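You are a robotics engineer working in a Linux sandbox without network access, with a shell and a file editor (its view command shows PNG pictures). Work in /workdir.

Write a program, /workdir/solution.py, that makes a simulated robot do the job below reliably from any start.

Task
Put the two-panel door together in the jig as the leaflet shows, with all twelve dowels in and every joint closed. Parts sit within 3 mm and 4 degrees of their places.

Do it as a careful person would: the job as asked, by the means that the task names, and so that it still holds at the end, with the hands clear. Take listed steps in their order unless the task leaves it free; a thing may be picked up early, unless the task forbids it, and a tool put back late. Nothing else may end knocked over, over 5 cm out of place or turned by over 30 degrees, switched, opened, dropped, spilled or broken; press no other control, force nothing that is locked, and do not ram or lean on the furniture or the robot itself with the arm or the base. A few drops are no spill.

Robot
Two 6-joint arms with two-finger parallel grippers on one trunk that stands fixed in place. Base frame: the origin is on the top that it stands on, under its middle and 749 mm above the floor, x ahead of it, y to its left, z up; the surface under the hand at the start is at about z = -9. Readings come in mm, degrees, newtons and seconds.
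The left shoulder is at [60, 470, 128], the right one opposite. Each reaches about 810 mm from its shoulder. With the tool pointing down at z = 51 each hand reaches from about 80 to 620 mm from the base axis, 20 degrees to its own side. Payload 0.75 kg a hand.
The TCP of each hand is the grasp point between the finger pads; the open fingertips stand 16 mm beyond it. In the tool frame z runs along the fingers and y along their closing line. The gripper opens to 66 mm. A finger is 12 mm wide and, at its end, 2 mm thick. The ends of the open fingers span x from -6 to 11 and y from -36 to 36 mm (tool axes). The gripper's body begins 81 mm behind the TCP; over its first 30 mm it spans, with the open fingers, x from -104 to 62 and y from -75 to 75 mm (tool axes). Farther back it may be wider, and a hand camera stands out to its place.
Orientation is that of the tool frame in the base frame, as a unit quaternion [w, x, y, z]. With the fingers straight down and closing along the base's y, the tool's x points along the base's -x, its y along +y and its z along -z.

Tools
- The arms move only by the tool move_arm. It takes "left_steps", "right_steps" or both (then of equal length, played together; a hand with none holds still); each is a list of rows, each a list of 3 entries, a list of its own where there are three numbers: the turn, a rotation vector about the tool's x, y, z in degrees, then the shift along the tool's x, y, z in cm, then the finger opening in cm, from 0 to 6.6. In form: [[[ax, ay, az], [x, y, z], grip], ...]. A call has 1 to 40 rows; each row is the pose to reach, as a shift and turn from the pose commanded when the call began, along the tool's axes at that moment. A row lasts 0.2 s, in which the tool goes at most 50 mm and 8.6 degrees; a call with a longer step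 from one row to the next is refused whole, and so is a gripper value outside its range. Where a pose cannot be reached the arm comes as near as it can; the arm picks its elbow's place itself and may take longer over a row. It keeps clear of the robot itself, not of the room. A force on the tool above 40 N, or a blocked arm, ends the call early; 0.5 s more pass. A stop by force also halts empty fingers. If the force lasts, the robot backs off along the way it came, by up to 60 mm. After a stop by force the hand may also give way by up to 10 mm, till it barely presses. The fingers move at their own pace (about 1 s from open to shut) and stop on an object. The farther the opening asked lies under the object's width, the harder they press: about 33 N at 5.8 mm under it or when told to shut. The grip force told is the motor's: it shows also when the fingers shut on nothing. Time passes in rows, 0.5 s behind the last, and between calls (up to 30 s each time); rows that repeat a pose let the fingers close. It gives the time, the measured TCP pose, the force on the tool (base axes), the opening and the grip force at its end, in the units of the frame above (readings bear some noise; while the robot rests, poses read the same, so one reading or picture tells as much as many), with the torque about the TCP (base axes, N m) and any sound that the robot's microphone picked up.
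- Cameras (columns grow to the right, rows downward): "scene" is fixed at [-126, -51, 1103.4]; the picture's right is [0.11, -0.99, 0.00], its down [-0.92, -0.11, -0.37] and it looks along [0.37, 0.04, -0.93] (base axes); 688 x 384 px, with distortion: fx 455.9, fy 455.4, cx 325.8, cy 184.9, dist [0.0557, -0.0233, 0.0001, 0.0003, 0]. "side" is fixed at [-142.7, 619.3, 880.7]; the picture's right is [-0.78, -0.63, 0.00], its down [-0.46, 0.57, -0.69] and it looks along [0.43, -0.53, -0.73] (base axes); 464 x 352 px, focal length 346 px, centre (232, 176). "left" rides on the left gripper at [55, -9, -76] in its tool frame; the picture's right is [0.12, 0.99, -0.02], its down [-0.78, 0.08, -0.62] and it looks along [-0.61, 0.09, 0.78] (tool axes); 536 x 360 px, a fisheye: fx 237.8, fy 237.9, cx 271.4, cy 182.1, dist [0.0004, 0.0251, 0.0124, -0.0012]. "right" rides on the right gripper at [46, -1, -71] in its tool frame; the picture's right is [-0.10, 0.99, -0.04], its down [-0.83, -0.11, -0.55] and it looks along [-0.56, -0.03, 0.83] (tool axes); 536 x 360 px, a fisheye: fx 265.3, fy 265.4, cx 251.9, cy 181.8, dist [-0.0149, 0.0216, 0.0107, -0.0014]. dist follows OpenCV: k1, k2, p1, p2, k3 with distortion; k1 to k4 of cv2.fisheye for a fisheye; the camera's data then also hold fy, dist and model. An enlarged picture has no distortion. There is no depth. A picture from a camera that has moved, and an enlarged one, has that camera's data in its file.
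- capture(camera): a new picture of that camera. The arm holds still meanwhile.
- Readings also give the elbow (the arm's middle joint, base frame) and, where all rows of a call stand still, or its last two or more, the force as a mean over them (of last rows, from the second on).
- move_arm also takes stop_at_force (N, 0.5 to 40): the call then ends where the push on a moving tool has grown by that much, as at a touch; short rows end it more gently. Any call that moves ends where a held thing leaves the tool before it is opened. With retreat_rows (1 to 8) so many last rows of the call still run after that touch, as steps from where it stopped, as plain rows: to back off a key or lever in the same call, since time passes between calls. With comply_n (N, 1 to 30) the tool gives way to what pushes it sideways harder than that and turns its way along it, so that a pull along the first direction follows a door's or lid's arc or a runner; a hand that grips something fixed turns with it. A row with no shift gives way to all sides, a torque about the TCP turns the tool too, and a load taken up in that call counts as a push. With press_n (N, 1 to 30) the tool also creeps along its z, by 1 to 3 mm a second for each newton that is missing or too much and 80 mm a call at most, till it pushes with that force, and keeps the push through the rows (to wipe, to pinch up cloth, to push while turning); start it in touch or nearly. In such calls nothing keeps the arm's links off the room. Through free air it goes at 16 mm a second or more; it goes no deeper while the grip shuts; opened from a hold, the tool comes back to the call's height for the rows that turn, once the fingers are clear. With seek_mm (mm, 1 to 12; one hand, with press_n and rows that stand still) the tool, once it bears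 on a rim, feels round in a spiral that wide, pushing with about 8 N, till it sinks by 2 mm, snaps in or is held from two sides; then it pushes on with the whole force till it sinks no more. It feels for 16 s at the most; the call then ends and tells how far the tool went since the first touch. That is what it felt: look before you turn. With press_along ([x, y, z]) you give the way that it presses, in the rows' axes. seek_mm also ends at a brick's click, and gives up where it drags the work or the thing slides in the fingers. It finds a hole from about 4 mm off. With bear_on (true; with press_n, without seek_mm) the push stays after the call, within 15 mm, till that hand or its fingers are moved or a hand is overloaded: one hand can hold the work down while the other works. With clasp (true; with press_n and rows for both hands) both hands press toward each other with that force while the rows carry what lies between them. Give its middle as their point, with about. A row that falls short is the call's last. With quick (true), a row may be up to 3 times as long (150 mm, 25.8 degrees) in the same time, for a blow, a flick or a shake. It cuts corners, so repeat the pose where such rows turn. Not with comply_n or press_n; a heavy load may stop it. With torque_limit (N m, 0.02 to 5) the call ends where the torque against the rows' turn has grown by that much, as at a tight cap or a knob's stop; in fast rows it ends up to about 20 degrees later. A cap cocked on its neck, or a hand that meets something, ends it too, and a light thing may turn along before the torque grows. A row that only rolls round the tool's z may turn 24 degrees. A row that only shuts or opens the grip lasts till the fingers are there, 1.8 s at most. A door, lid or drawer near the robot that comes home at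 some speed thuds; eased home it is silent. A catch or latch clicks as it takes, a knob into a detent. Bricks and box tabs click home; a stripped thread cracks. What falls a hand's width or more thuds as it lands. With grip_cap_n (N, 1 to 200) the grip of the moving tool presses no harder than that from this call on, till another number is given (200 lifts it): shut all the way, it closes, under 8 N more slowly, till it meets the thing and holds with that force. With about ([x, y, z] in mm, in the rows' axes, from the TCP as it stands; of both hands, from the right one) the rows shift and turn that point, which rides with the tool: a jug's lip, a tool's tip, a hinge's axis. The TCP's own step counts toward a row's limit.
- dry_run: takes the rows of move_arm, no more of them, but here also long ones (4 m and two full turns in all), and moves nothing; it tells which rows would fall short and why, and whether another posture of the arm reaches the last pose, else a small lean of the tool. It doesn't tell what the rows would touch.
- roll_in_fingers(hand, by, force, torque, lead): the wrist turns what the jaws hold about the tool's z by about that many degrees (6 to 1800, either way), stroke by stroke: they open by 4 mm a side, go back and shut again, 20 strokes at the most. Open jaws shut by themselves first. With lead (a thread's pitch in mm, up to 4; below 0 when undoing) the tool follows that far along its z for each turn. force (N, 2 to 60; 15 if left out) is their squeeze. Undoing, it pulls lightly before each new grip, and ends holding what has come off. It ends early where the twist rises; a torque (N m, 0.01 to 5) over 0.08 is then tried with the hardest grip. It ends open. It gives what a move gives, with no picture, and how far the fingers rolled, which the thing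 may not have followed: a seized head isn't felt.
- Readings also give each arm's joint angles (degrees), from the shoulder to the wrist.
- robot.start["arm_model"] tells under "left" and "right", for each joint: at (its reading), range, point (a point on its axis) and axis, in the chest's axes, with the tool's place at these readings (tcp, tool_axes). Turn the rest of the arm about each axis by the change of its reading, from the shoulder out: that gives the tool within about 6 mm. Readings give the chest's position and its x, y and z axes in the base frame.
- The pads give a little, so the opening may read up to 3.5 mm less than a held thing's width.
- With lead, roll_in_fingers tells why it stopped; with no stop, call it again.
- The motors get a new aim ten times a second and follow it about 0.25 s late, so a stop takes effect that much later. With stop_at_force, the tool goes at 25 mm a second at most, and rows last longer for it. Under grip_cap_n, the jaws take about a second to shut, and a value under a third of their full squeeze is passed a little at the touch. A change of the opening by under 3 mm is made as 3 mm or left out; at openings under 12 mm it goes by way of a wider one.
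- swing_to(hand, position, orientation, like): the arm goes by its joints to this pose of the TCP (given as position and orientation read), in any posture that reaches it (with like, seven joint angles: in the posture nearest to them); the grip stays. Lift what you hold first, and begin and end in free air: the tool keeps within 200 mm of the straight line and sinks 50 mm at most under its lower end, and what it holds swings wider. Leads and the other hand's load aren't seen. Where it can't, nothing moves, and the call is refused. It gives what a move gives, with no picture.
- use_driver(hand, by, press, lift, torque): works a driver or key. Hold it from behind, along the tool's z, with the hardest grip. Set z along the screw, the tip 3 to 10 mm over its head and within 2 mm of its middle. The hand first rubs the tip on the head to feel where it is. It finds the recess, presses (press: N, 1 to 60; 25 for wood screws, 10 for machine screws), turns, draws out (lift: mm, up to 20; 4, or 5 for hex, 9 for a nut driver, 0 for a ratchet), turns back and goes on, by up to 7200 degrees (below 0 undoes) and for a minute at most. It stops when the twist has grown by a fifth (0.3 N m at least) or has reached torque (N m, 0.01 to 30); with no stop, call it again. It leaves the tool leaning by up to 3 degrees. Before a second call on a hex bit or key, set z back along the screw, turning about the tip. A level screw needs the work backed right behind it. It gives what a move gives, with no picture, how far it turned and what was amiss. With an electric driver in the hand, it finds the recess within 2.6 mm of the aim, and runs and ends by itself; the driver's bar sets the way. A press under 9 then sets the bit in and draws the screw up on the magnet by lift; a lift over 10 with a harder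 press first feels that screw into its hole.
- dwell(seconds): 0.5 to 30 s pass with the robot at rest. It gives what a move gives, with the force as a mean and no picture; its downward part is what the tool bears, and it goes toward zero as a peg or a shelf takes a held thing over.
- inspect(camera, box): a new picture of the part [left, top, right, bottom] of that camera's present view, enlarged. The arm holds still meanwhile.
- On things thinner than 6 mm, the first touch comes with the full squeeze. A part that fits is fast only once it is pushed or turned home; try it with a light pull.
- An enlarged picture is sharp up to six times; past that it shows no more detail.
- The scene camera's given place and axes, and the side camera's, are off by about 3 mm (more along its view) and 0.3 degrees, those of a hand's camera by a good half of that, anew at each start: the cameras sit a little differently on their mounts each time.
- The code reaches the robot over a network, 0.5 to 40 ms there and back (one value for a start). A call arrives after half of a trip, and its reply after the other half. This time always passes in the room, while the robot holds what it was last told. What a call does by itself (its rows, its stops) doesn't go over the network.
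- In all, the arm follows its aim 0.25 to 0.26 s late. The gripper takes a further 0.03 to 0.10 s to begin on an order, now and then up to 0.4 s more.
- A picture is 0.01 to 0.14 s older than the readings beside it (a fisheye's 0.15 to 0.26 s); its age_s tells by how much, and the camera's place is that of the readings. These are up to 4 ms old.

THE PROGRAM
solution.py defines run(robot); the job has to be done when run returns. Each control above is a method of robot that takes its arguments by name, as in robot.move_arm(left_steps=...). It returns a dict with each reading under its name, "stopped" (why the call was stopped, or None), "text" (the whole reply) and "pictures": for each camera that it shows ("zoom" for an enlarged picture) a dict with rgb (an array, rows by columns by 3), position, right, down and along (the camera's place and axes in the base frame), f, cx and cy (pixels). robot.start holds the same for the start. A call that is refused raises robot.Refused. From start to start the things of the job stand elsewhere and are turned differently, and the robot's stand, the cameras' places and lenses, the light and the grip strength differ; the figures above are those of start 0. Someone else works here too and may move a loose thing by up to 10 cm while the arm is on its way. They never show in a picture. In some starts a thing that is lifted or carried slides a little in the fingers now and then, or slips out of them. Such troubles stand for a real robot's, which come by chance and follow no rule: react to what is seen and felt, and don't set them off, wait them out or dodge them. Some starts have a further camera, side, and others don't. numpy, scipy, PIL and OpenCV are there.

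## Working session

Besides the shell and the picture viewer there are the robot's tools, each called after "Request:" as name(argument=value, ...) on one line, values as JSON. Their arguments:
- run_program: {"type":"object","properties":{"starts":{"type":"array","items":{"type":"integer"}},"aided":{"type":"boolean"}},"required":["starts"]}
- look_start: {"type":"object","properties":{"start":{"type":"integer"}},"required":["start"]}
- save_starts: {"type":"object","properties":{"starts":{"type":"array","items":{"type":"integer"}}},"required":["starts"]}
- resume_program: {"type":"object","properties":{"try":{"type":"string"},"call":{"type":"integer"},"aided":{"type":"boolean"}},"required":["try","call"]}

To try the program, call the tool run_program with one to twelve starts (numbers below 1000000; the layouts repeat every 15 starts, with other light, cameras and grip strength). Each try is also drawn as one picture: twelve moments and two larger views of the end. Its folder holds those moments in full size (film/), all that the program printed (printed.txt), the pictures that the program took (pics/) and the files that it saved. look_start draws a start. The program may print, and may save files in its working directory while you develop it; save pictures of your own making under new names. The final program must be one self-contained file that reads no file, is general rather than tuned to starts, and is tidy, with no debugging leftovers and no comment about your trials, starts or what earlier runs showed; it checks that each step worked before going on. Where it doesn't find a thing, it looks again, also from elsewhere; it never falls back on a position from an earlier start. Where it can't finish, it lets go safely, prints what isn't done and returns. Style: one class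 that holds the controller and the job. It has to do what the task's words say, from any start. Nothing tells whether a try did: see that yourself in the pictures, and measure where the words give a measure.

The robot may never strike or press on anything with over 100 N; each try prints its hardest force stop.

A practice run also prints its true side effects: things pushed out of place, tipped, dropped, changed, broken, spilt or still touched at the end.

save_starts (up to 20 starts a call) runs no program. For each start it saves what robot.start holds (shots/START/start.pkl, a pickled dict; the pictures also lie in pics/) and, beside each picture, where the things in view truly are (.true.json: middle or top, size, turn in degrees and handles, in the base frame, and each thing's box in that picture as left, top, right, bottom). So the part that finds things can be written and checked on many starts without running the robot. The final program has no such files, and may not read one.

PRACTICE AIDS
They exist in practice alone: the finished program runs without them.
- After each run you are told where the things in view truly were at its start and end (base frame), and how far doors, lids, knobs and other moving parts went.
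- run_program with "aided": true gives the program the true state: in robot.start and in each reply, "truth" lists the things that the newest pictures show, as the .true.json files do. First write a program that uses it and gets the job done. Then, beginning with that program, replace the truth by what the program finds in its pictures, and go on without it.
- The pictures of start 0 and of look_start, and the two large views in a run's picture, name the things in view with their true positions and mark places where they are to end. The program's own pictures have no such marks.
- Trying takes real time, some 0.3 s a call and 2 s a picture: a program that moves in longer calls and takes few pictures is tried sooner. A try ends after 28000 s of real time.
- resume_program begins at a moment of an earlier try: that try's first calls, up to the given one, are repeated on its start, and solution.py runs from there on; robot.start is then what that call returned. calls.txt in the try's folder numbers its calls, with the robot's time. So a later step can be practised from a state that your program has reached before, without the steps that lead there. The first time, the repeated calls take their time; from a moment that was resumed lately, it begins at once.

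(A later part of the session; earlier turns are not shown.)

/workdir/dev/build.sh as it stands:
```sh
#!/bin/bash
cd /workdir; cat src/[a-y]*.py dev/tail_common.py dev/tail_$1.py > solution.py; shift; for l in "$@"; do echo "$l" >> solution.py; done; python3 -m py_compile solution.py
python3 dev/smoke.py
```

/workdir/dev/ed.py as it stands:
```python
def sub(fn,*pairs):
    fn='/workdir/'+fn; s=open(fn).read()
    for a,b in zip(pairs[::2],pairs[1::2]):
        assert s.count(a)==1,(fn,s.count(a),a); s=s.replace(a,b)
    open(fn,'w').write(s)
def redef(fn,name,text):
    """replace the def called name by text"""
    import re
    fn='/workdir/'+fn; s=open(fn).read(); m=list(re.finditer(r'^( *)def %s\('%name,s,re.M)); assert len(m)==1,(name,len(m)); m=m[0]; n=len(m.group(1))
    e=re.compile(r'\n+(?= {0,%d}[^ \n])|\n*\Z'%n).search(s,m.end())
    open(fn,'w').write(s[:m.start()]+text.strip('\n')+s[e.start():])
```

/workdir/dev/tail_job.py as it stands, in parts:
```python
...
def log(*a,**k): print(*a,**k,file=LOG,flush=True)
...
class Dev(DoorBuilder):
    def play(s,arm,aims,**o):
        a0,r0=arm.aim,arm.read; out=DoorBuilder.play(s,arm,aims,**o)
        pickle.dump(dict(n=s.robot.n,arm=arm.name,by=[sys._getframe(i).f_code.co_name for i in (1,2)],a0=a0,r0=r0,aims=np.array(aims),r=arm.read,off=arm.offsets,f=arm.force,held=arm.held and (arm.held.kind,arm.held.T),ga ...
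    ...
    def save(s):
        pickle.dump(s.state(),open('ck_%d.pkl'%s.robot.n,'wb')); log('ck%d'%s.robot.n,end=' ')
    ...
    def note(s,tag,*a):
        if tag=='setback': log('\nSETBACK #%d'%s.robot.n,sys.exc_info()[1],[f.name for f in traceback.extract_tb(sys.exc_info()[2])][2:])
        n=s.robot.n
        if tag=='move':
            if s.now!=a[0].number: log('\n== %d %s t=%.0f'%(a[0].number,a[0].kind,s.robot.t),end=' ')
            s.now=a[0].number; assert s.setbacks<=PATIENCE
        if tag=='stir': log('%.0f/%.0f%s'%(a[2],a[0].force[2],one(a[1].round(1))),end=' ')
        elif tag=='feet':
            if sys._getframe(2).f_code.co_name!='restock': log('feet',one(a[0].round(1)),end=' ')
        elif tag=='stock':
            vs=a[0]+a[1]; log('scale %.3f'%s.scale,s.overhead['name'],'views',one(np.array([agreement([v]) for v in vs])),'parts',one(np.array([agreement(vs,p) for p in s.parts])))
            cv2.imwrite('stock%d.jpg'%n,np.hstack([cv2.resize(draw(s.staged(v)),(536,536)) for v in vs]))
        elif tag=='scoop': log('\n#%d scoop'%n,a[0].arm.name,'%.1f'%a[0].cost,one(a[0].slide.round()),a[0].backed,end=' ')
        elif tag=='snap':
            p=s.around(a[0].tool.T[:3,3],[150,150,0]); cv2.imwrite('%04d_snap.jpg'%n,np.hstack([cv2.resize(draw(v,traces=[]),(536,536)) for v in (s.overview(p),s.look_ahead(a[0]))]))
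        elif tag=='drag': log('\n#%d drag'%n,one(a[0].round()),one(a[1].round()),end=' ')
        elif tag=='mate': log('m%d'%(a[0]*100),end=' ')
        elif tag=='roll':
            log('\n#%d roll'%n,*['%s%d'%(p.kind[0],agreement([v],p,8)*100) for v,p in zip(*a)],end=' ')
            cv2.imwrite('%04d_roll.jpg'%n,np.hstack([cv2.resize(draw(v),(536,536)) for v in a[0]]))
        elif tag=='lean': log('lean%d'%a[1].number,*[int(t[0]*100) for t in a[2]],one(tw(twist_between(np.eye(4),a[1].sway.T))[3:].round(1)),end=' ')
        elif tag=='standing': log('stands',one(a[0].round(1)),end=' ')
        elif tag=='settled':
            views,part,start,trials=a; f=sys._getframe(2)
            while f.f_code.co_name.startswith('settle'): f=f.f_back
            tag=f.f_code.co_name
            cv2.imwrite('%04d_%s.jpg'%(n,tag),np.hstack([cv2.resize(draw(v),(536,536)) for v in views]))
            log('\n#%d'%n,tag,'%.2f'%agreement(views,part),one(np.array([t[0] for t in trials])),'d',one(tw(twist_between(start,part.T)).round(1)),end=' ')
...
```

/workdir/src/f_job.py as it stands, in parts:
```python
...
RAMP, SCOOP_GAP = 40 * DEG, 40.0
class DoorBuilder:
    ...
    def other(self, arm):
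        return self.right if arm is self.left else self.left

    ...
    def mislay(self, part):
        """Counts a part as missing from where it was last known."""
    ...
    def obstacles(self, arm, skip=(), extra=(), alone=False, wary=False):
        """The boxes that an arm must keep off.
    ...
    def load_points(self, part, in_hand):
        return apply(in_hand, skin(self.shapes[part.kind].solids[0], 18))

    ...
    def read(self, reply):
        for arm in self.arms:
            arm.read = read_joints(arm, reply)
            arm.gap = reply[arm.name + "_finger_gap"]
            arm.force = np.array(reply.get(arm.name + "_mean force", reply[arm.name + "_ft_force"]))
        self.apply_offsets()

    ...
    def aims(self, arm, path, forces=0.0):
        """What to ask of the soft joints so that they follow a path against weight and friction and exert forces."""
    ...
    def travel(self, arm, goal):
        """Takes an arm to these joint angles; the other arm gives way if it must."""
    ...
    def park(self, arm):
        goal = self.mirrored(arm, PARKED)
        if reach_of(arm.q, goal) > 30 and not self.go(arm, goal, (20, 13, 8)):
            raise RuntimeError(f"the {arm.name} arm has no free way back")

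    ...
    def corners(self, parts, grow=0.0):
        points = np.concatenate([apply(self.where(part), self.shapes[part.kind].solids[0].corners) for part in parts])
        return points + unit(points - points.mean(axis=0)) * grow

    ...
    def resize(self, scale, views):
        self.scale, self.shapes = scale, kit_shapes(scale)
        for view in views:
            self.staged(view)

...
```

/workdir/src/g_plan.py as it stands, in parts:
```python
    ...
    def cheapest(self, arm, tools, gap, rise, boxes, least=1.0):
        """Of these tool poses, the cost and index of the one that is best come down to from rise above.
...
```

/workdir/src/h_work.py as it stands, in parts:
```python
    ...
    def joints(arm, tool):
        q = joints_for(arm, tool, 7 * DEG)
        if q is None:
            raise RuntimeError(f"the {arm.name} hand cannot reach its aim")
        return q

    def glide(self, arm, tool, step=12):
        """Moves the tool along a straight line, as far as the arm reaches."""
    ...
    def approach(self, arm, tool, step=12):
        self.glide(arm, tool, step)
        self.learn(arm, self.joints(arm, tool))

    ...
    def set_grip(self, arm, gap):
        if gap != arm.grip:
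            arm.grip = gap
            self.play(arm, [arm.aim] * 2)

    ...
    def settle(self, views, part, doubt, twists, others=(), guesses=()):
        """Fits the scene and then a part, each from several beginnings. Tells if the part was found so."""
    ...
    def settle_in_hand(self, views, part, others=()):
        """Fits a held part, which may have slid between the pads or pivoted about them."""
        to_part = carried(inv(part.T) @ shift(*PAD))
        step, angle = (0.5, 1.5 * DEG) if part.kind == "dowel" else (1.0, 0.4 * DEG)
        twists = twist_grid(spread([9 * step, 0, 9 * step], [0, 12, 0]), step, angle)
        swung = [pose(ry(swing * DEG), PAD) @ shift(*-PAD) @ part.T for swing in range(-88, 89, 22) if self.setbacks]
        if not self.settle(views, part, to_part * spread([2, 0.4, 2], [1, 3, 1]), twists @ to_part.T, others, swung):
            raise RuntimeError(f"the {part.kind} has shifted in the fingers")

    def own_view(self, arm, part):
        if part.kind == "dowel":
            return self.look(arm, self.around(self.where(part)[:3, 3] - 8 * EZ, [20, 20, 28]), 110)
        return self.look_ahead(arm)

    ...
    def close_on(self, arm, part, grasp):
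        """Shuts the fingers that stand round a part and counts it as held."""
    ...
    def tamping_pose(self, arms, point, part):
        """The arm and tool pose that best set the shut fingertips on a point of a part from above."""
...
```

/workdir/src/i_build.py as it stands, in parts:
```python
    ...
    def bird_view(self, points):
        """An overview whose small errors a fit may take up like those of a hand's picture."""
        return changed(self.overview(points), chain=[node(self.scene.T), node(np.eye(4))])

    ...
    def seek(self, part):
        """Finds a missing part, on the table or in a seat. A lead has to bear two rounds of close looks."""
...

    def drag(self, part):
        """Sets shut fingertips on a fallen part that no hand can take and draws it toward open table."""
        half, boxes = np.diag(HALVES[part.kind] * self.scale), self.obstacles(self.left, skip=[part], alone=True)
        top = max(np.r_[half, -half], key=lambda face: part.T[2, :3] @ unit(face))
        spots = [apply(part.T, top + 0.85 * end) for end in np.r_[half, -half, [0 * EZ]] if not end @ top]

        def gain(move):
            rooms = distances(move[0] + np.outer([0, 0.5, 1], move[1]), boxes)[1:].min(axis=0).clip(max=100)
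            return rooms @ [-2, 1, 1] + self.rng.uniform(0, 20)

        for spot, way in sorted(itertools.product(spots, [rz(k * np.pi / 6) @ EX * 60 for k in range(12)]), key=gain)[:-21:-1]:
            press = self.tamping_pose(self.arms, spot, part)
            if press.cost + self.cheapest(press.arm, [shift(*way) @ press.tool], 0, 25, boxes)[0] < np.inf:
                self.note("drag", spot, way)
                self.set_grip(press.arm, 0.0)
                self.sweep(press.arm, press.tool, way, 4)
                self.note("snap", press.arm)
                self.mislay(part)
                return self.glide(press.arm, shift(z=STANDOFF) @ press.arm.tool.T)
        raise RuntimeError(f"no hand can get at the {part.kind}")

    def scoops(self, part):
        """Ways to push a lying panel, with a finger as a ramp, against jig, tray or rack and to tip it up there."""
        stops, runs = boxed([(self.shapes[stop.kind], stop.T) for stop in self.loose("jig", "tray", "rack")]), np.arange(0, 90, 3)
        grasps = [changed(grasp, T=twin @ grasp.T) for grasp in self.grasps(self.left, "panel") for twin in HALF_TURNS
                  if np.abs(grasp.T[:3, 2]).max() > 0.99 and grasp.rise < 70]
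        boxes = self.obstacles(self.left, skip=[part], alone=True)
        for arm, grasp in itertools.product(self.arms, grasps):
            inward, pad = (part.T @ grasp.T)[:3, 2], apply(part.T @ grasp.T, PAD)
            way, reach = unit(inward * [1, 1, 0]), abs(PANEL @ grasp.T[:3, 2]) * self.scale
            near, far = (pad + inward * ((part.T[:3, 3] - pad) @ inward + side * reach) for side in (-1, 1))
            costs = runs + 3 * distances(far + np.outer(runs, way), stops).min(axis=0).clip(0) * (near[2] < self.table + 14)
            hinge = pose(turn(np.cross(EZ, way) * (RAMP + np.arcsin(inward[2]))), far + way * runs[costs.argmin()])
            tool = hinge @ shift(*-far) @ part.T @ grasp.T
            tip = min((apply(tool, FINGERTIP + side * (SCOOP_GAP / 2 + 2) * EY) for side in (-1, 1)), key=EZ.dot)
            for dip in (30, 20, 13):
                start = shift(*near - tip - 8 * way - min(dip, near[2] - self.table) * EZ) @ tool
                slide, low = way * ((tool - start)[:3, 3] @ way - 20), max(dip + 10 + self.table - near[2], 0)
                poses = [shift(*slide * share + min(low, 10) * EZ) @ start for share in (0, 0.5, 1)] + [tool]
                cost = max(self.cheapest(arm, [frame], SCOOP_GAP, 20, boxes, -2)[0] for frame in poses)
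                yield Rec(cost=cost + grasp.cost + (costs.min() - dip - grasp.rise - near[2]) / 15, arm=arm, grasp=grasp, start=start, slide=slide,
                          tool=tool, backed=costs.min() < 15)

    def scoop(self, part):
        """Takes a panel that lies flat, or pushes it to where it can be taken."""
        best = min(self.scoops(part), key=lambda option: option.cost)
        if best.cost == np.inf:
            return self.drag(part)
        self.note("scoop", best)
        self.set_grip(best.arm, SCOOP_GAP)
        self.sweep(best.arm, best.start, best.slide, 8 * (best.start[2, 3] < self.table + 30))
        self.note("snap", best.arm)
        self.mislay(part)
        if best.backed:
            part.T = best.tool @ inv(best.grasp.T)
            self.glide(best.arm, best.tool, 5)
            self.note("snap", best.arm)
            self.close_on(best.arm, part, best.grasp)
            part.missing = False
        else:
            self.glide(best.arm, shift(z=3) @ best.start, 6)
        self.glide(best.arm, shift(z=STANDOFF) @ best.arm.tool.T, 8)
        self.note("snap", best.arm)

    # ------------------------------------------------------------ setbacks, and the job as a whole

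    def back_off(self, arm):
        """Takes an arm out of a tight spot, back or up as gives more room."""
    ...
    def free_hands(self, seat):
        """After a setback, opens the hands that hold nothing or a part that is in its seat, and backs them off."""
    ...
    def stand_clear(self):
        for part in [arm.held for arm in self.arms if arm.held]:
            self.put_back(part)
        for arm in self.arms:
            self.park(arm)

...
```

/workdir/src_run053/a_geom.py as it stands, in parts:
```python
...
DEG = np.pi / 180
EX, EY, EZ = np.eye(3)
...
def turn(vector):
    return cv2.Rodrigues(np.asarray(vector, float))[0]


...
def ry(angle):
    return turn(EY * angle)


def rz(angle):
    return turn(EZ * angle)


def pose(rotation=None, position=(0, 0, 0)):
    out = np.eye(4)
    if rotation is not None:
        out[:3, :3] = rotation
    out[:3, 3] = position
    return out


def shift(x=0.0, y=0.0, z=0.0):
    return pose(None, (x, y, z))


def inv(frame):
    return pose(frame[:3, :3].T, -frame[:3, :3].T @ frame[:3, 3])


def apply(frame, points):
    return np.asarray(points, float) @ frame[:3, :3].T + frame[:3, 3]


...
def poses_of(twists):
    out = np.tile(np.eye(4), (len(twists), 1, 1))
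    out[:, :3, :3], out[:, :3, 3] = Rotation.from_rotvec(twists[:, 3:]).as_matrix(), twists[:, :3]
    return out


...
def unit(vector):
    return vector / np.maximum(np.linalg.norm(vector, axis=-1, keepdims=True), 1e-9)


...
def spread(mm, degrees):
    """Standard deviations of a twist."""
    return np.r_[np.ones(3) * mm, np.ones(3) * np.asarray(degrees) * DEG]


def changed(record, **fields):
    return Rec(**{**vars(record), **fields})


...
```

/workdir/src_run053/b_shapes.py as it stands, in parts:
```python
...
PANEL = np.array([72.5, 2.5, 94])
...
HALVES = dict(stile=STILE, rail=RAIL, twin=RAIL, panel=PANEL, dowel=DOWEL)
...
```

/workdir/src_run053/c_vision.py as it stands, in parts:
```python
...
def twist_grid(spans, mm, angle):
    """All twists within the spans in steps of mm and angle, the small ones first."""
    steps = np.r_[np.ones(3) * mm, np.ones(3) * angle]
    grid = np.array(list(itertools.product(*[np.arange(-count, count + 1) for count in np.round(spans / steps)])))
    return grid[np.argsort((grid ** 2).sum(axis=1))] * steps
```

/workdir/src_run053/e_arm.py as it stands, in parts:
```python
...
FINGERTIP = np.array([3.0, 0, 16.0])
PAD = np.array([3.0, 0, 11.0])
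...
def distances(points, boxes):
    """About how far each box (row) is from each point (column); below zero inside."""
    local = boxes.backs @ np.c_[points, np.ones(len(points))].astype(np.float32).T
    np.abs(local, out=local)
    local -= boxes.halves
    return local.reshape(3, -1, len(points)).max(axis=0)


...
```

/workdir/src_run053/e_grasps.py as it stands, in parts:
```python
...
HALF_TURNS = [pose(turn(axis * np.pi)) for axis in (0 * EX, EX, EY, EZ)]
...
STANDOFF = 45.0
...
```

View /tmp/m.jpg

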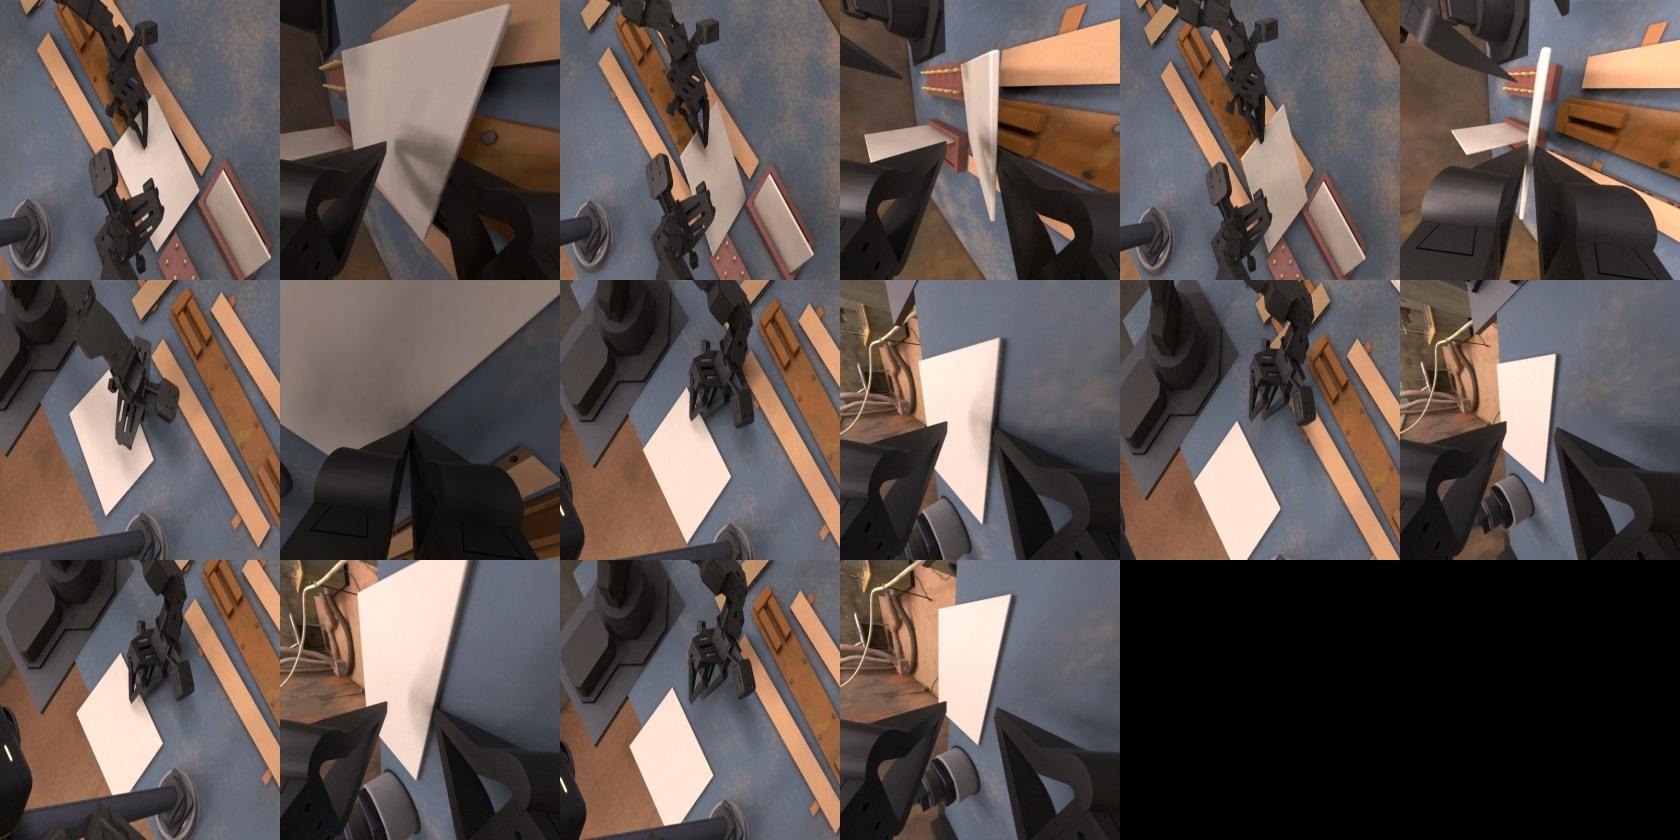

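```bash
cd /workdir && cat > /tmp/e.py <<'EOF'
exec(open('/workdir/dev/ed.py').read())
redef('src/i_build.py','sweep','''
    def sweep(self, arm, gap, tool, way, push):
        """Sets the fingertips down at a pose and slides them along while they press down."""
        self.set_grip(arm, gap)
        self.travel(arm, self.joints(arm, shift(z=25) @ tool))
        self.approach(arm, shift(z=8) @ tool, 6)
        stations = np.r_[np.linspace(6 * EZ, -EZ, 4), np.linspace(-EZ, way - EZ, int(np.linalg.norm(way) / 4) + 2)]
        forces = np.outer(np.clip(np.arange(len(stations)) / 2 - 1, 0, 1), -push * EZ)
        self.play(arm, self.aims(arm, [self.joints(arm, shift(*station) @ tool) for station in stations], forces))
        self.note("stir", arm, (arm.tool.T - tool)[:3, 3] - way, push)
        self.note("snap", arm)
''')
redef('src/i_build.py','drag','''
    def drag(self, part):
        """Sets shut fingertips on a fallen part and draws it toward the open table that both hands reach."""
        half, boxes = np.diag(HALVES[part.kind] * self.scale), self.obstacles(self.left, skip=[part], alone=True)
        top = max(np.r_[half, -half], key=lambda face: part.T[2, :3] @ unit(face))
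        spots = [apply(part.T, top + 0.85 * end) for end in np.r_[[0 * EZ], half, -half] if not end @ top]

        def cramp(way):
            along, across, _ = apply(inv(self.jig.T), part.T[:3, 3] + way)
            crowded = distances(self.load_points(part, part.T) + way, boxes)[1:].min(axis=0) < 10
            return np.hypot(along / 2, abs(across) - 200) + 300 * crowded.mean() + self.rng.uniform(0, 20)

        ways = sorted((rz(k * np.pi / 8) @ EX * 60 for k in range(16)), key=cramp)
        for way, spot in itertools.product(ways[:4], spots):
            press = self.tamping_pose(self.arms, spot, part)
            if press.cost + self.cheapest(press.arm, [shift(*way) @ press.tool], 0, 25, boxes)[0] < np.inf:
                self.note("drag", spot, way)
                self.sweep(press.arm, 0.0, press.tool, way, 4)
                self.mislay(part)
                return self.glide(press.arm, shift(z=STANDOFF) @ press.arm.tool.T)
        raise RuntimeError(f"no hand can get at the {part.kind}")
''')
redef('src/i_build.py','scoops','''
    def scoops(self, part):
        """Ways to slide a finger, as a ramp, under an edge of a lying panel and to tip it up about the far edge."""
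        grasps = [changed(grasp, T=twin @ grasp.T) for grasp in self.grasps(self.left, "panel") for twin in HALF_TURNS
                  if np.abs(grasp.T[:3, 2]).max() > 0.99 and grasp.rise < 70]
        boxes = self.obstacles(self.left, skip=[part], alone=True)
        for arm, grasp, dip in itertools.product(self.arms, grasps, (30, 20, 13)):
            inward, pad = (part.T @ grasp.T)[:3, 2], apply(part.T @ grasp.T, PAD)
            way, reach = unit(inward * [1, 1, 0]), abs(PANEL @ grasp.T[:3, 2]) * self.scale
            near, far = (pad + inward * ((part.T[:3, 3] - pad) @ inward + side * reach) for side in (-1, 1))
            tool = pose(turn(np.cross(EZ, way) * (RAMP + np.arcsin(inward[2]))), far) @ shift(*-far) @ part.T @ grasp.T
            tip = min((apply(tool, FINGERTIP + side * (SCOOP_GAP / 2 + 2) * EY) for side in (-1, 1)), key=EZ.dot)
            height = near[2] - self.table
            start = shift(*near - tip - 8 * way - min(dip, height) * EZ) @ tool
            slide = way * ((tool - start)[:3, 3] @ way - 20)
            stages = [shift(*slide * share + np.clip(dip + 12 - height, 0, 12) * EZ) @ start for share in (0, 0.5, 1)]
            cost = max(self.cheapest(arm, [stage], SCOOP_GAP, 25, boxes, -2)[0] for stage in stages + [tool])
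            if cost < np.inf and (height > 12 or way[1] * arm.side < -0.5):
                yield Rec(cost=cost + grasp.cost - (dip + grasp.rise + height) / 15, arm=arm, grasp=grasp, start=start,
                          slide=slide, tool=tool, hinges=[far - 7 * inward + 2 * EZ] * bool(height <= 12))
''')
redef('src/i_build.py','scoop','''
    def scoop(self, part):
        """Takes a lying panel. Where it lies flat on the table, the other hand holds its far edge meanwhile."""
        for move in sorted(self.scoops(part), key=lambda option: option.cost):
            stops = [self.tamping_pose([self.other(move.arm)], hinge, part) for hinge in move.hinges]
            if all(stop.cost < np.inf for stop in stops):
                break
        else:
            return self.drag(part)
        self.note("scoop", move)
        for stop in stops:
            self.sweep(stop.arm, 0.0, stop.tool, 0 * EX, 8)
        self.sweep(move.arm, SCOOP_GAP, move.start, move.slide, 8 * len(stops))
        self.mislay(part)
        for stop in stops:
            self.glide(stop.arm, shift(z=STANDOFF) @ stop.tool)
            self.park(stop.arm)
        part.T = move.tool @ inv(move.grasp.T)
        self.glide(move.arm, move.tool, 5)
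        self.note("snap", move.arm)
        self.close_on(move.arm, part, move.grasp)
        part.missing = False
        self.glide(move.arm, shift(z=STANDOFF) @ move.tool, 8)
''')
sub('dev/tail_job.py','a[0].backed','len(a[0].hinges)')
sub('src/h_work.py','''        swung = [pose(ry(swing * DEG), PAD) @ shift(*-PAD) @ part.T for swing in range(-88, 89, 22) if self.setbacks]
        if not self.settle(views, part, to_part * spread([2, 0.4, 2], [1, 3, 1]), twists @ to_part.T, others, swung):''',
'''        slips = [pose(ry(swing * DEG), PAD) @ shift(*-PAD) for swing in range(-88, 89, 22)]
        slips += list(poses_of(twist_grid(spread([1, 0, 1], 0), 1, 1)[1:] * 17 * step))
        guesses = [slip @ part.T for slip in slips if self.setbacks]
        if not self.settle(views, part, to_part * spread([2, 0.4, 2], [1, 3, 1]), twists @ to_part.T, others, guesses):''')
EOF
python3 /tmp/e.py; cat > /tmp/x.py <<'EOF'
def FIX(b):
    part=[p for p in b.parts if p.strayed][0]; seat=b.steps[10]
    def refind(): b.stand_clear(); b.seek(part); b.save()
    def tryscoop():
        for k in range(3):
            try: b.scoop(part)
            except RuntimeError as e: log(e); b.free_hands(seat)
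            if part.holder:
                b.setbacks=1
                try: b.settle_in_hand([b.own_view(part.holder,part),b.bird_view(b.corners([part],40))],part)
                except RuntimeError as e: log(e)
                b.setbacks=0; b.save(); return
            refind()
    tryscoop()
AFTER=lambda b:1/0
EOF
cat > dev/snap.sh <<'EOF'
#!/bin/bash
grep -av "scale\|^$\|^  \|Traceback" /workdir/runs/$1/log.txt | cut -c1-150; python3 - $1 <<'PY'
import cv2,numpy as np,glob,sys
t=[cv2.resize(cv2.imread(f),(560,280)) for f in sorted(glob.glob('/workdir/runs/%s/*_snap.jpg'%sys.argv[1]))][:9]
t+=[t[0]*0]*(-len(t)%3); cv2.imwrite('/tmp/m.jpg',np.vstack([np.hstack(t[i:i+3]) for i in range(0,len(t),3)]))
PY
EOF
chmod +x dev/snap.sh; dev/build.sh job "RESUME=('055_start163',139)" UNTIL=0 "$(cat /tmp/x.py)"; head -3 runs/055_start163/calls.txt | cut -c1-100;  tail -1 runs/055_start163/calls.txt | cut -c1-100
```

```text
smoke ok move_arm
1 0.8 s swing_to
2 1.7 s swing_to
3 6.3 s move_arm
212 626.1 s capture
```

Request:
resume_program(try="055_start163", call=139, aided=true)

```text
start 163: the program ran to its end; ended at 667 s after 99 calls; force stops 1, the hardest at 40 N; side effects: none; picture: runs/056_start163/film.png
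truly, at the start (base frame, mm): door stile middle [396.0, -54.0, 8.0], turned -89.0 degrees; door stile middle [225.0, 3.0, 8.0], turned -91.0 degrees; single-grooved rail middle [338.0, 351.0, 13.0], turned -98.0 degrees; twin-grooved rail middle [317.0, 272.0, 13.0], turned -97.0 degrees; single-grooved rail middle [348.0, 423.0, 13.0], turned -107.0 degrees; door panel middle [345.0, -354.0, 98.0], turned -94.0 degrees; door panel middle [408.0, -359.0, 98.0], turned -94.0 degrees; fluted dowel middle [216.0, -271.0, 21.0], turned -94.0 degrees; fluted dowel middle [213.0, -300.0, 21.0], turned -94.0 degrees; fluted dowel middle [211.0, -330.0, 21.0], turned -94.0 degrees; fluted dowel middle [209.0, -359.0, 21.0], turned -94.0 degrees; fluted dowel middle [207.0, -389.0, 21.0], turned -94.0 degrees; fluted dowel middle [205.0, -418.0, 21.0], turned -94.0 degrees; fluted dowel middle [249.0, -273.0, 21.0], turned -94.0 degrees; fluted dowel middle [247.0, -303.0, 21.0], turned -94.0 degrees; fluted dowel middle [245.0, -332.0, 21.0], turned -94.0 degrees
truly, at the end (base frame, mm): door stile middle [392.0, -54.0, 8.0], turned -90.0 degrees; door stile middle [225.0, 3.0, 8.0], turned -91.0 degrees; single-grooved rail middle [338.0, 351.0, 13.0], turned -98.0 degrees; twin-grooved rail middle [317.0, 272.0, 13.0], turned -97.0 degrees; single-grooved rail middle [348.0, 423.0, 13.0], turned -107.0 degrees; door panel middle [345.0, -354.0, 98.0], turned -94.0 degrees; door panel middle [115.0, 114.0, 2.0], turned -8.0 degrees
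   #152 stopped in row 8 (left hand): the force on the tool passed its limit at 40 N (the readings are from after the stop); the commanded pose is now the measured one
2613, in <lambda>
    AFTER=lambda b:1/0
                   ~^~
ZeroDivisionError: division by zero

done 0 real 200 cpu 35
```

```bash
cd /workdir; ls src src_run053 dev; wc -l src/*
```

```text
dev:
ba.py
build.sh
cases.py
dow.py
ed.py
expA.py
fake.py
fake2.py
geo.py
kin.py
l.sh
lib.py
m.py
ortho.py
p1.py
pale.py
plot.py
r.sh
raw.py
replay.py
s.sh
servo.py
servo2.py
smoke.py
snap.sh
survey.py
t1.py
t2.py
t3.py
t4.py
t4b.py
t5.py
t6.py
t7.py
t8.py
t8b.py
t8c.py
t9.py
tail_common.py
tail_job.py
tail_servo.py
tail_stock.py

src:
a_geom.py
b_shapes.py
c_vision.py
d_survey.py
e_arm.py
e_grasps.py
f_job.py
g_plan.py
h_work.py
i_build.py

src_run053:
a_geom.py
b_shapes.py
c_vision.py
d_survey.py
e_arm.py
e_grasps.py
f_job.py
g_plan.py
h_work.py
i_build.py
   122 src/a_geom.py
   164 src/b_shapes.py
   256 src/c_vision.py
   154 src/d_survey.py
   242 src/e_arm.py
    69 src/e_grasps.py
   487 src/f_job.py
   149 src/g_plan.py
   502 src/h_work.py
   329 src/i_build.py
  2474 total
```

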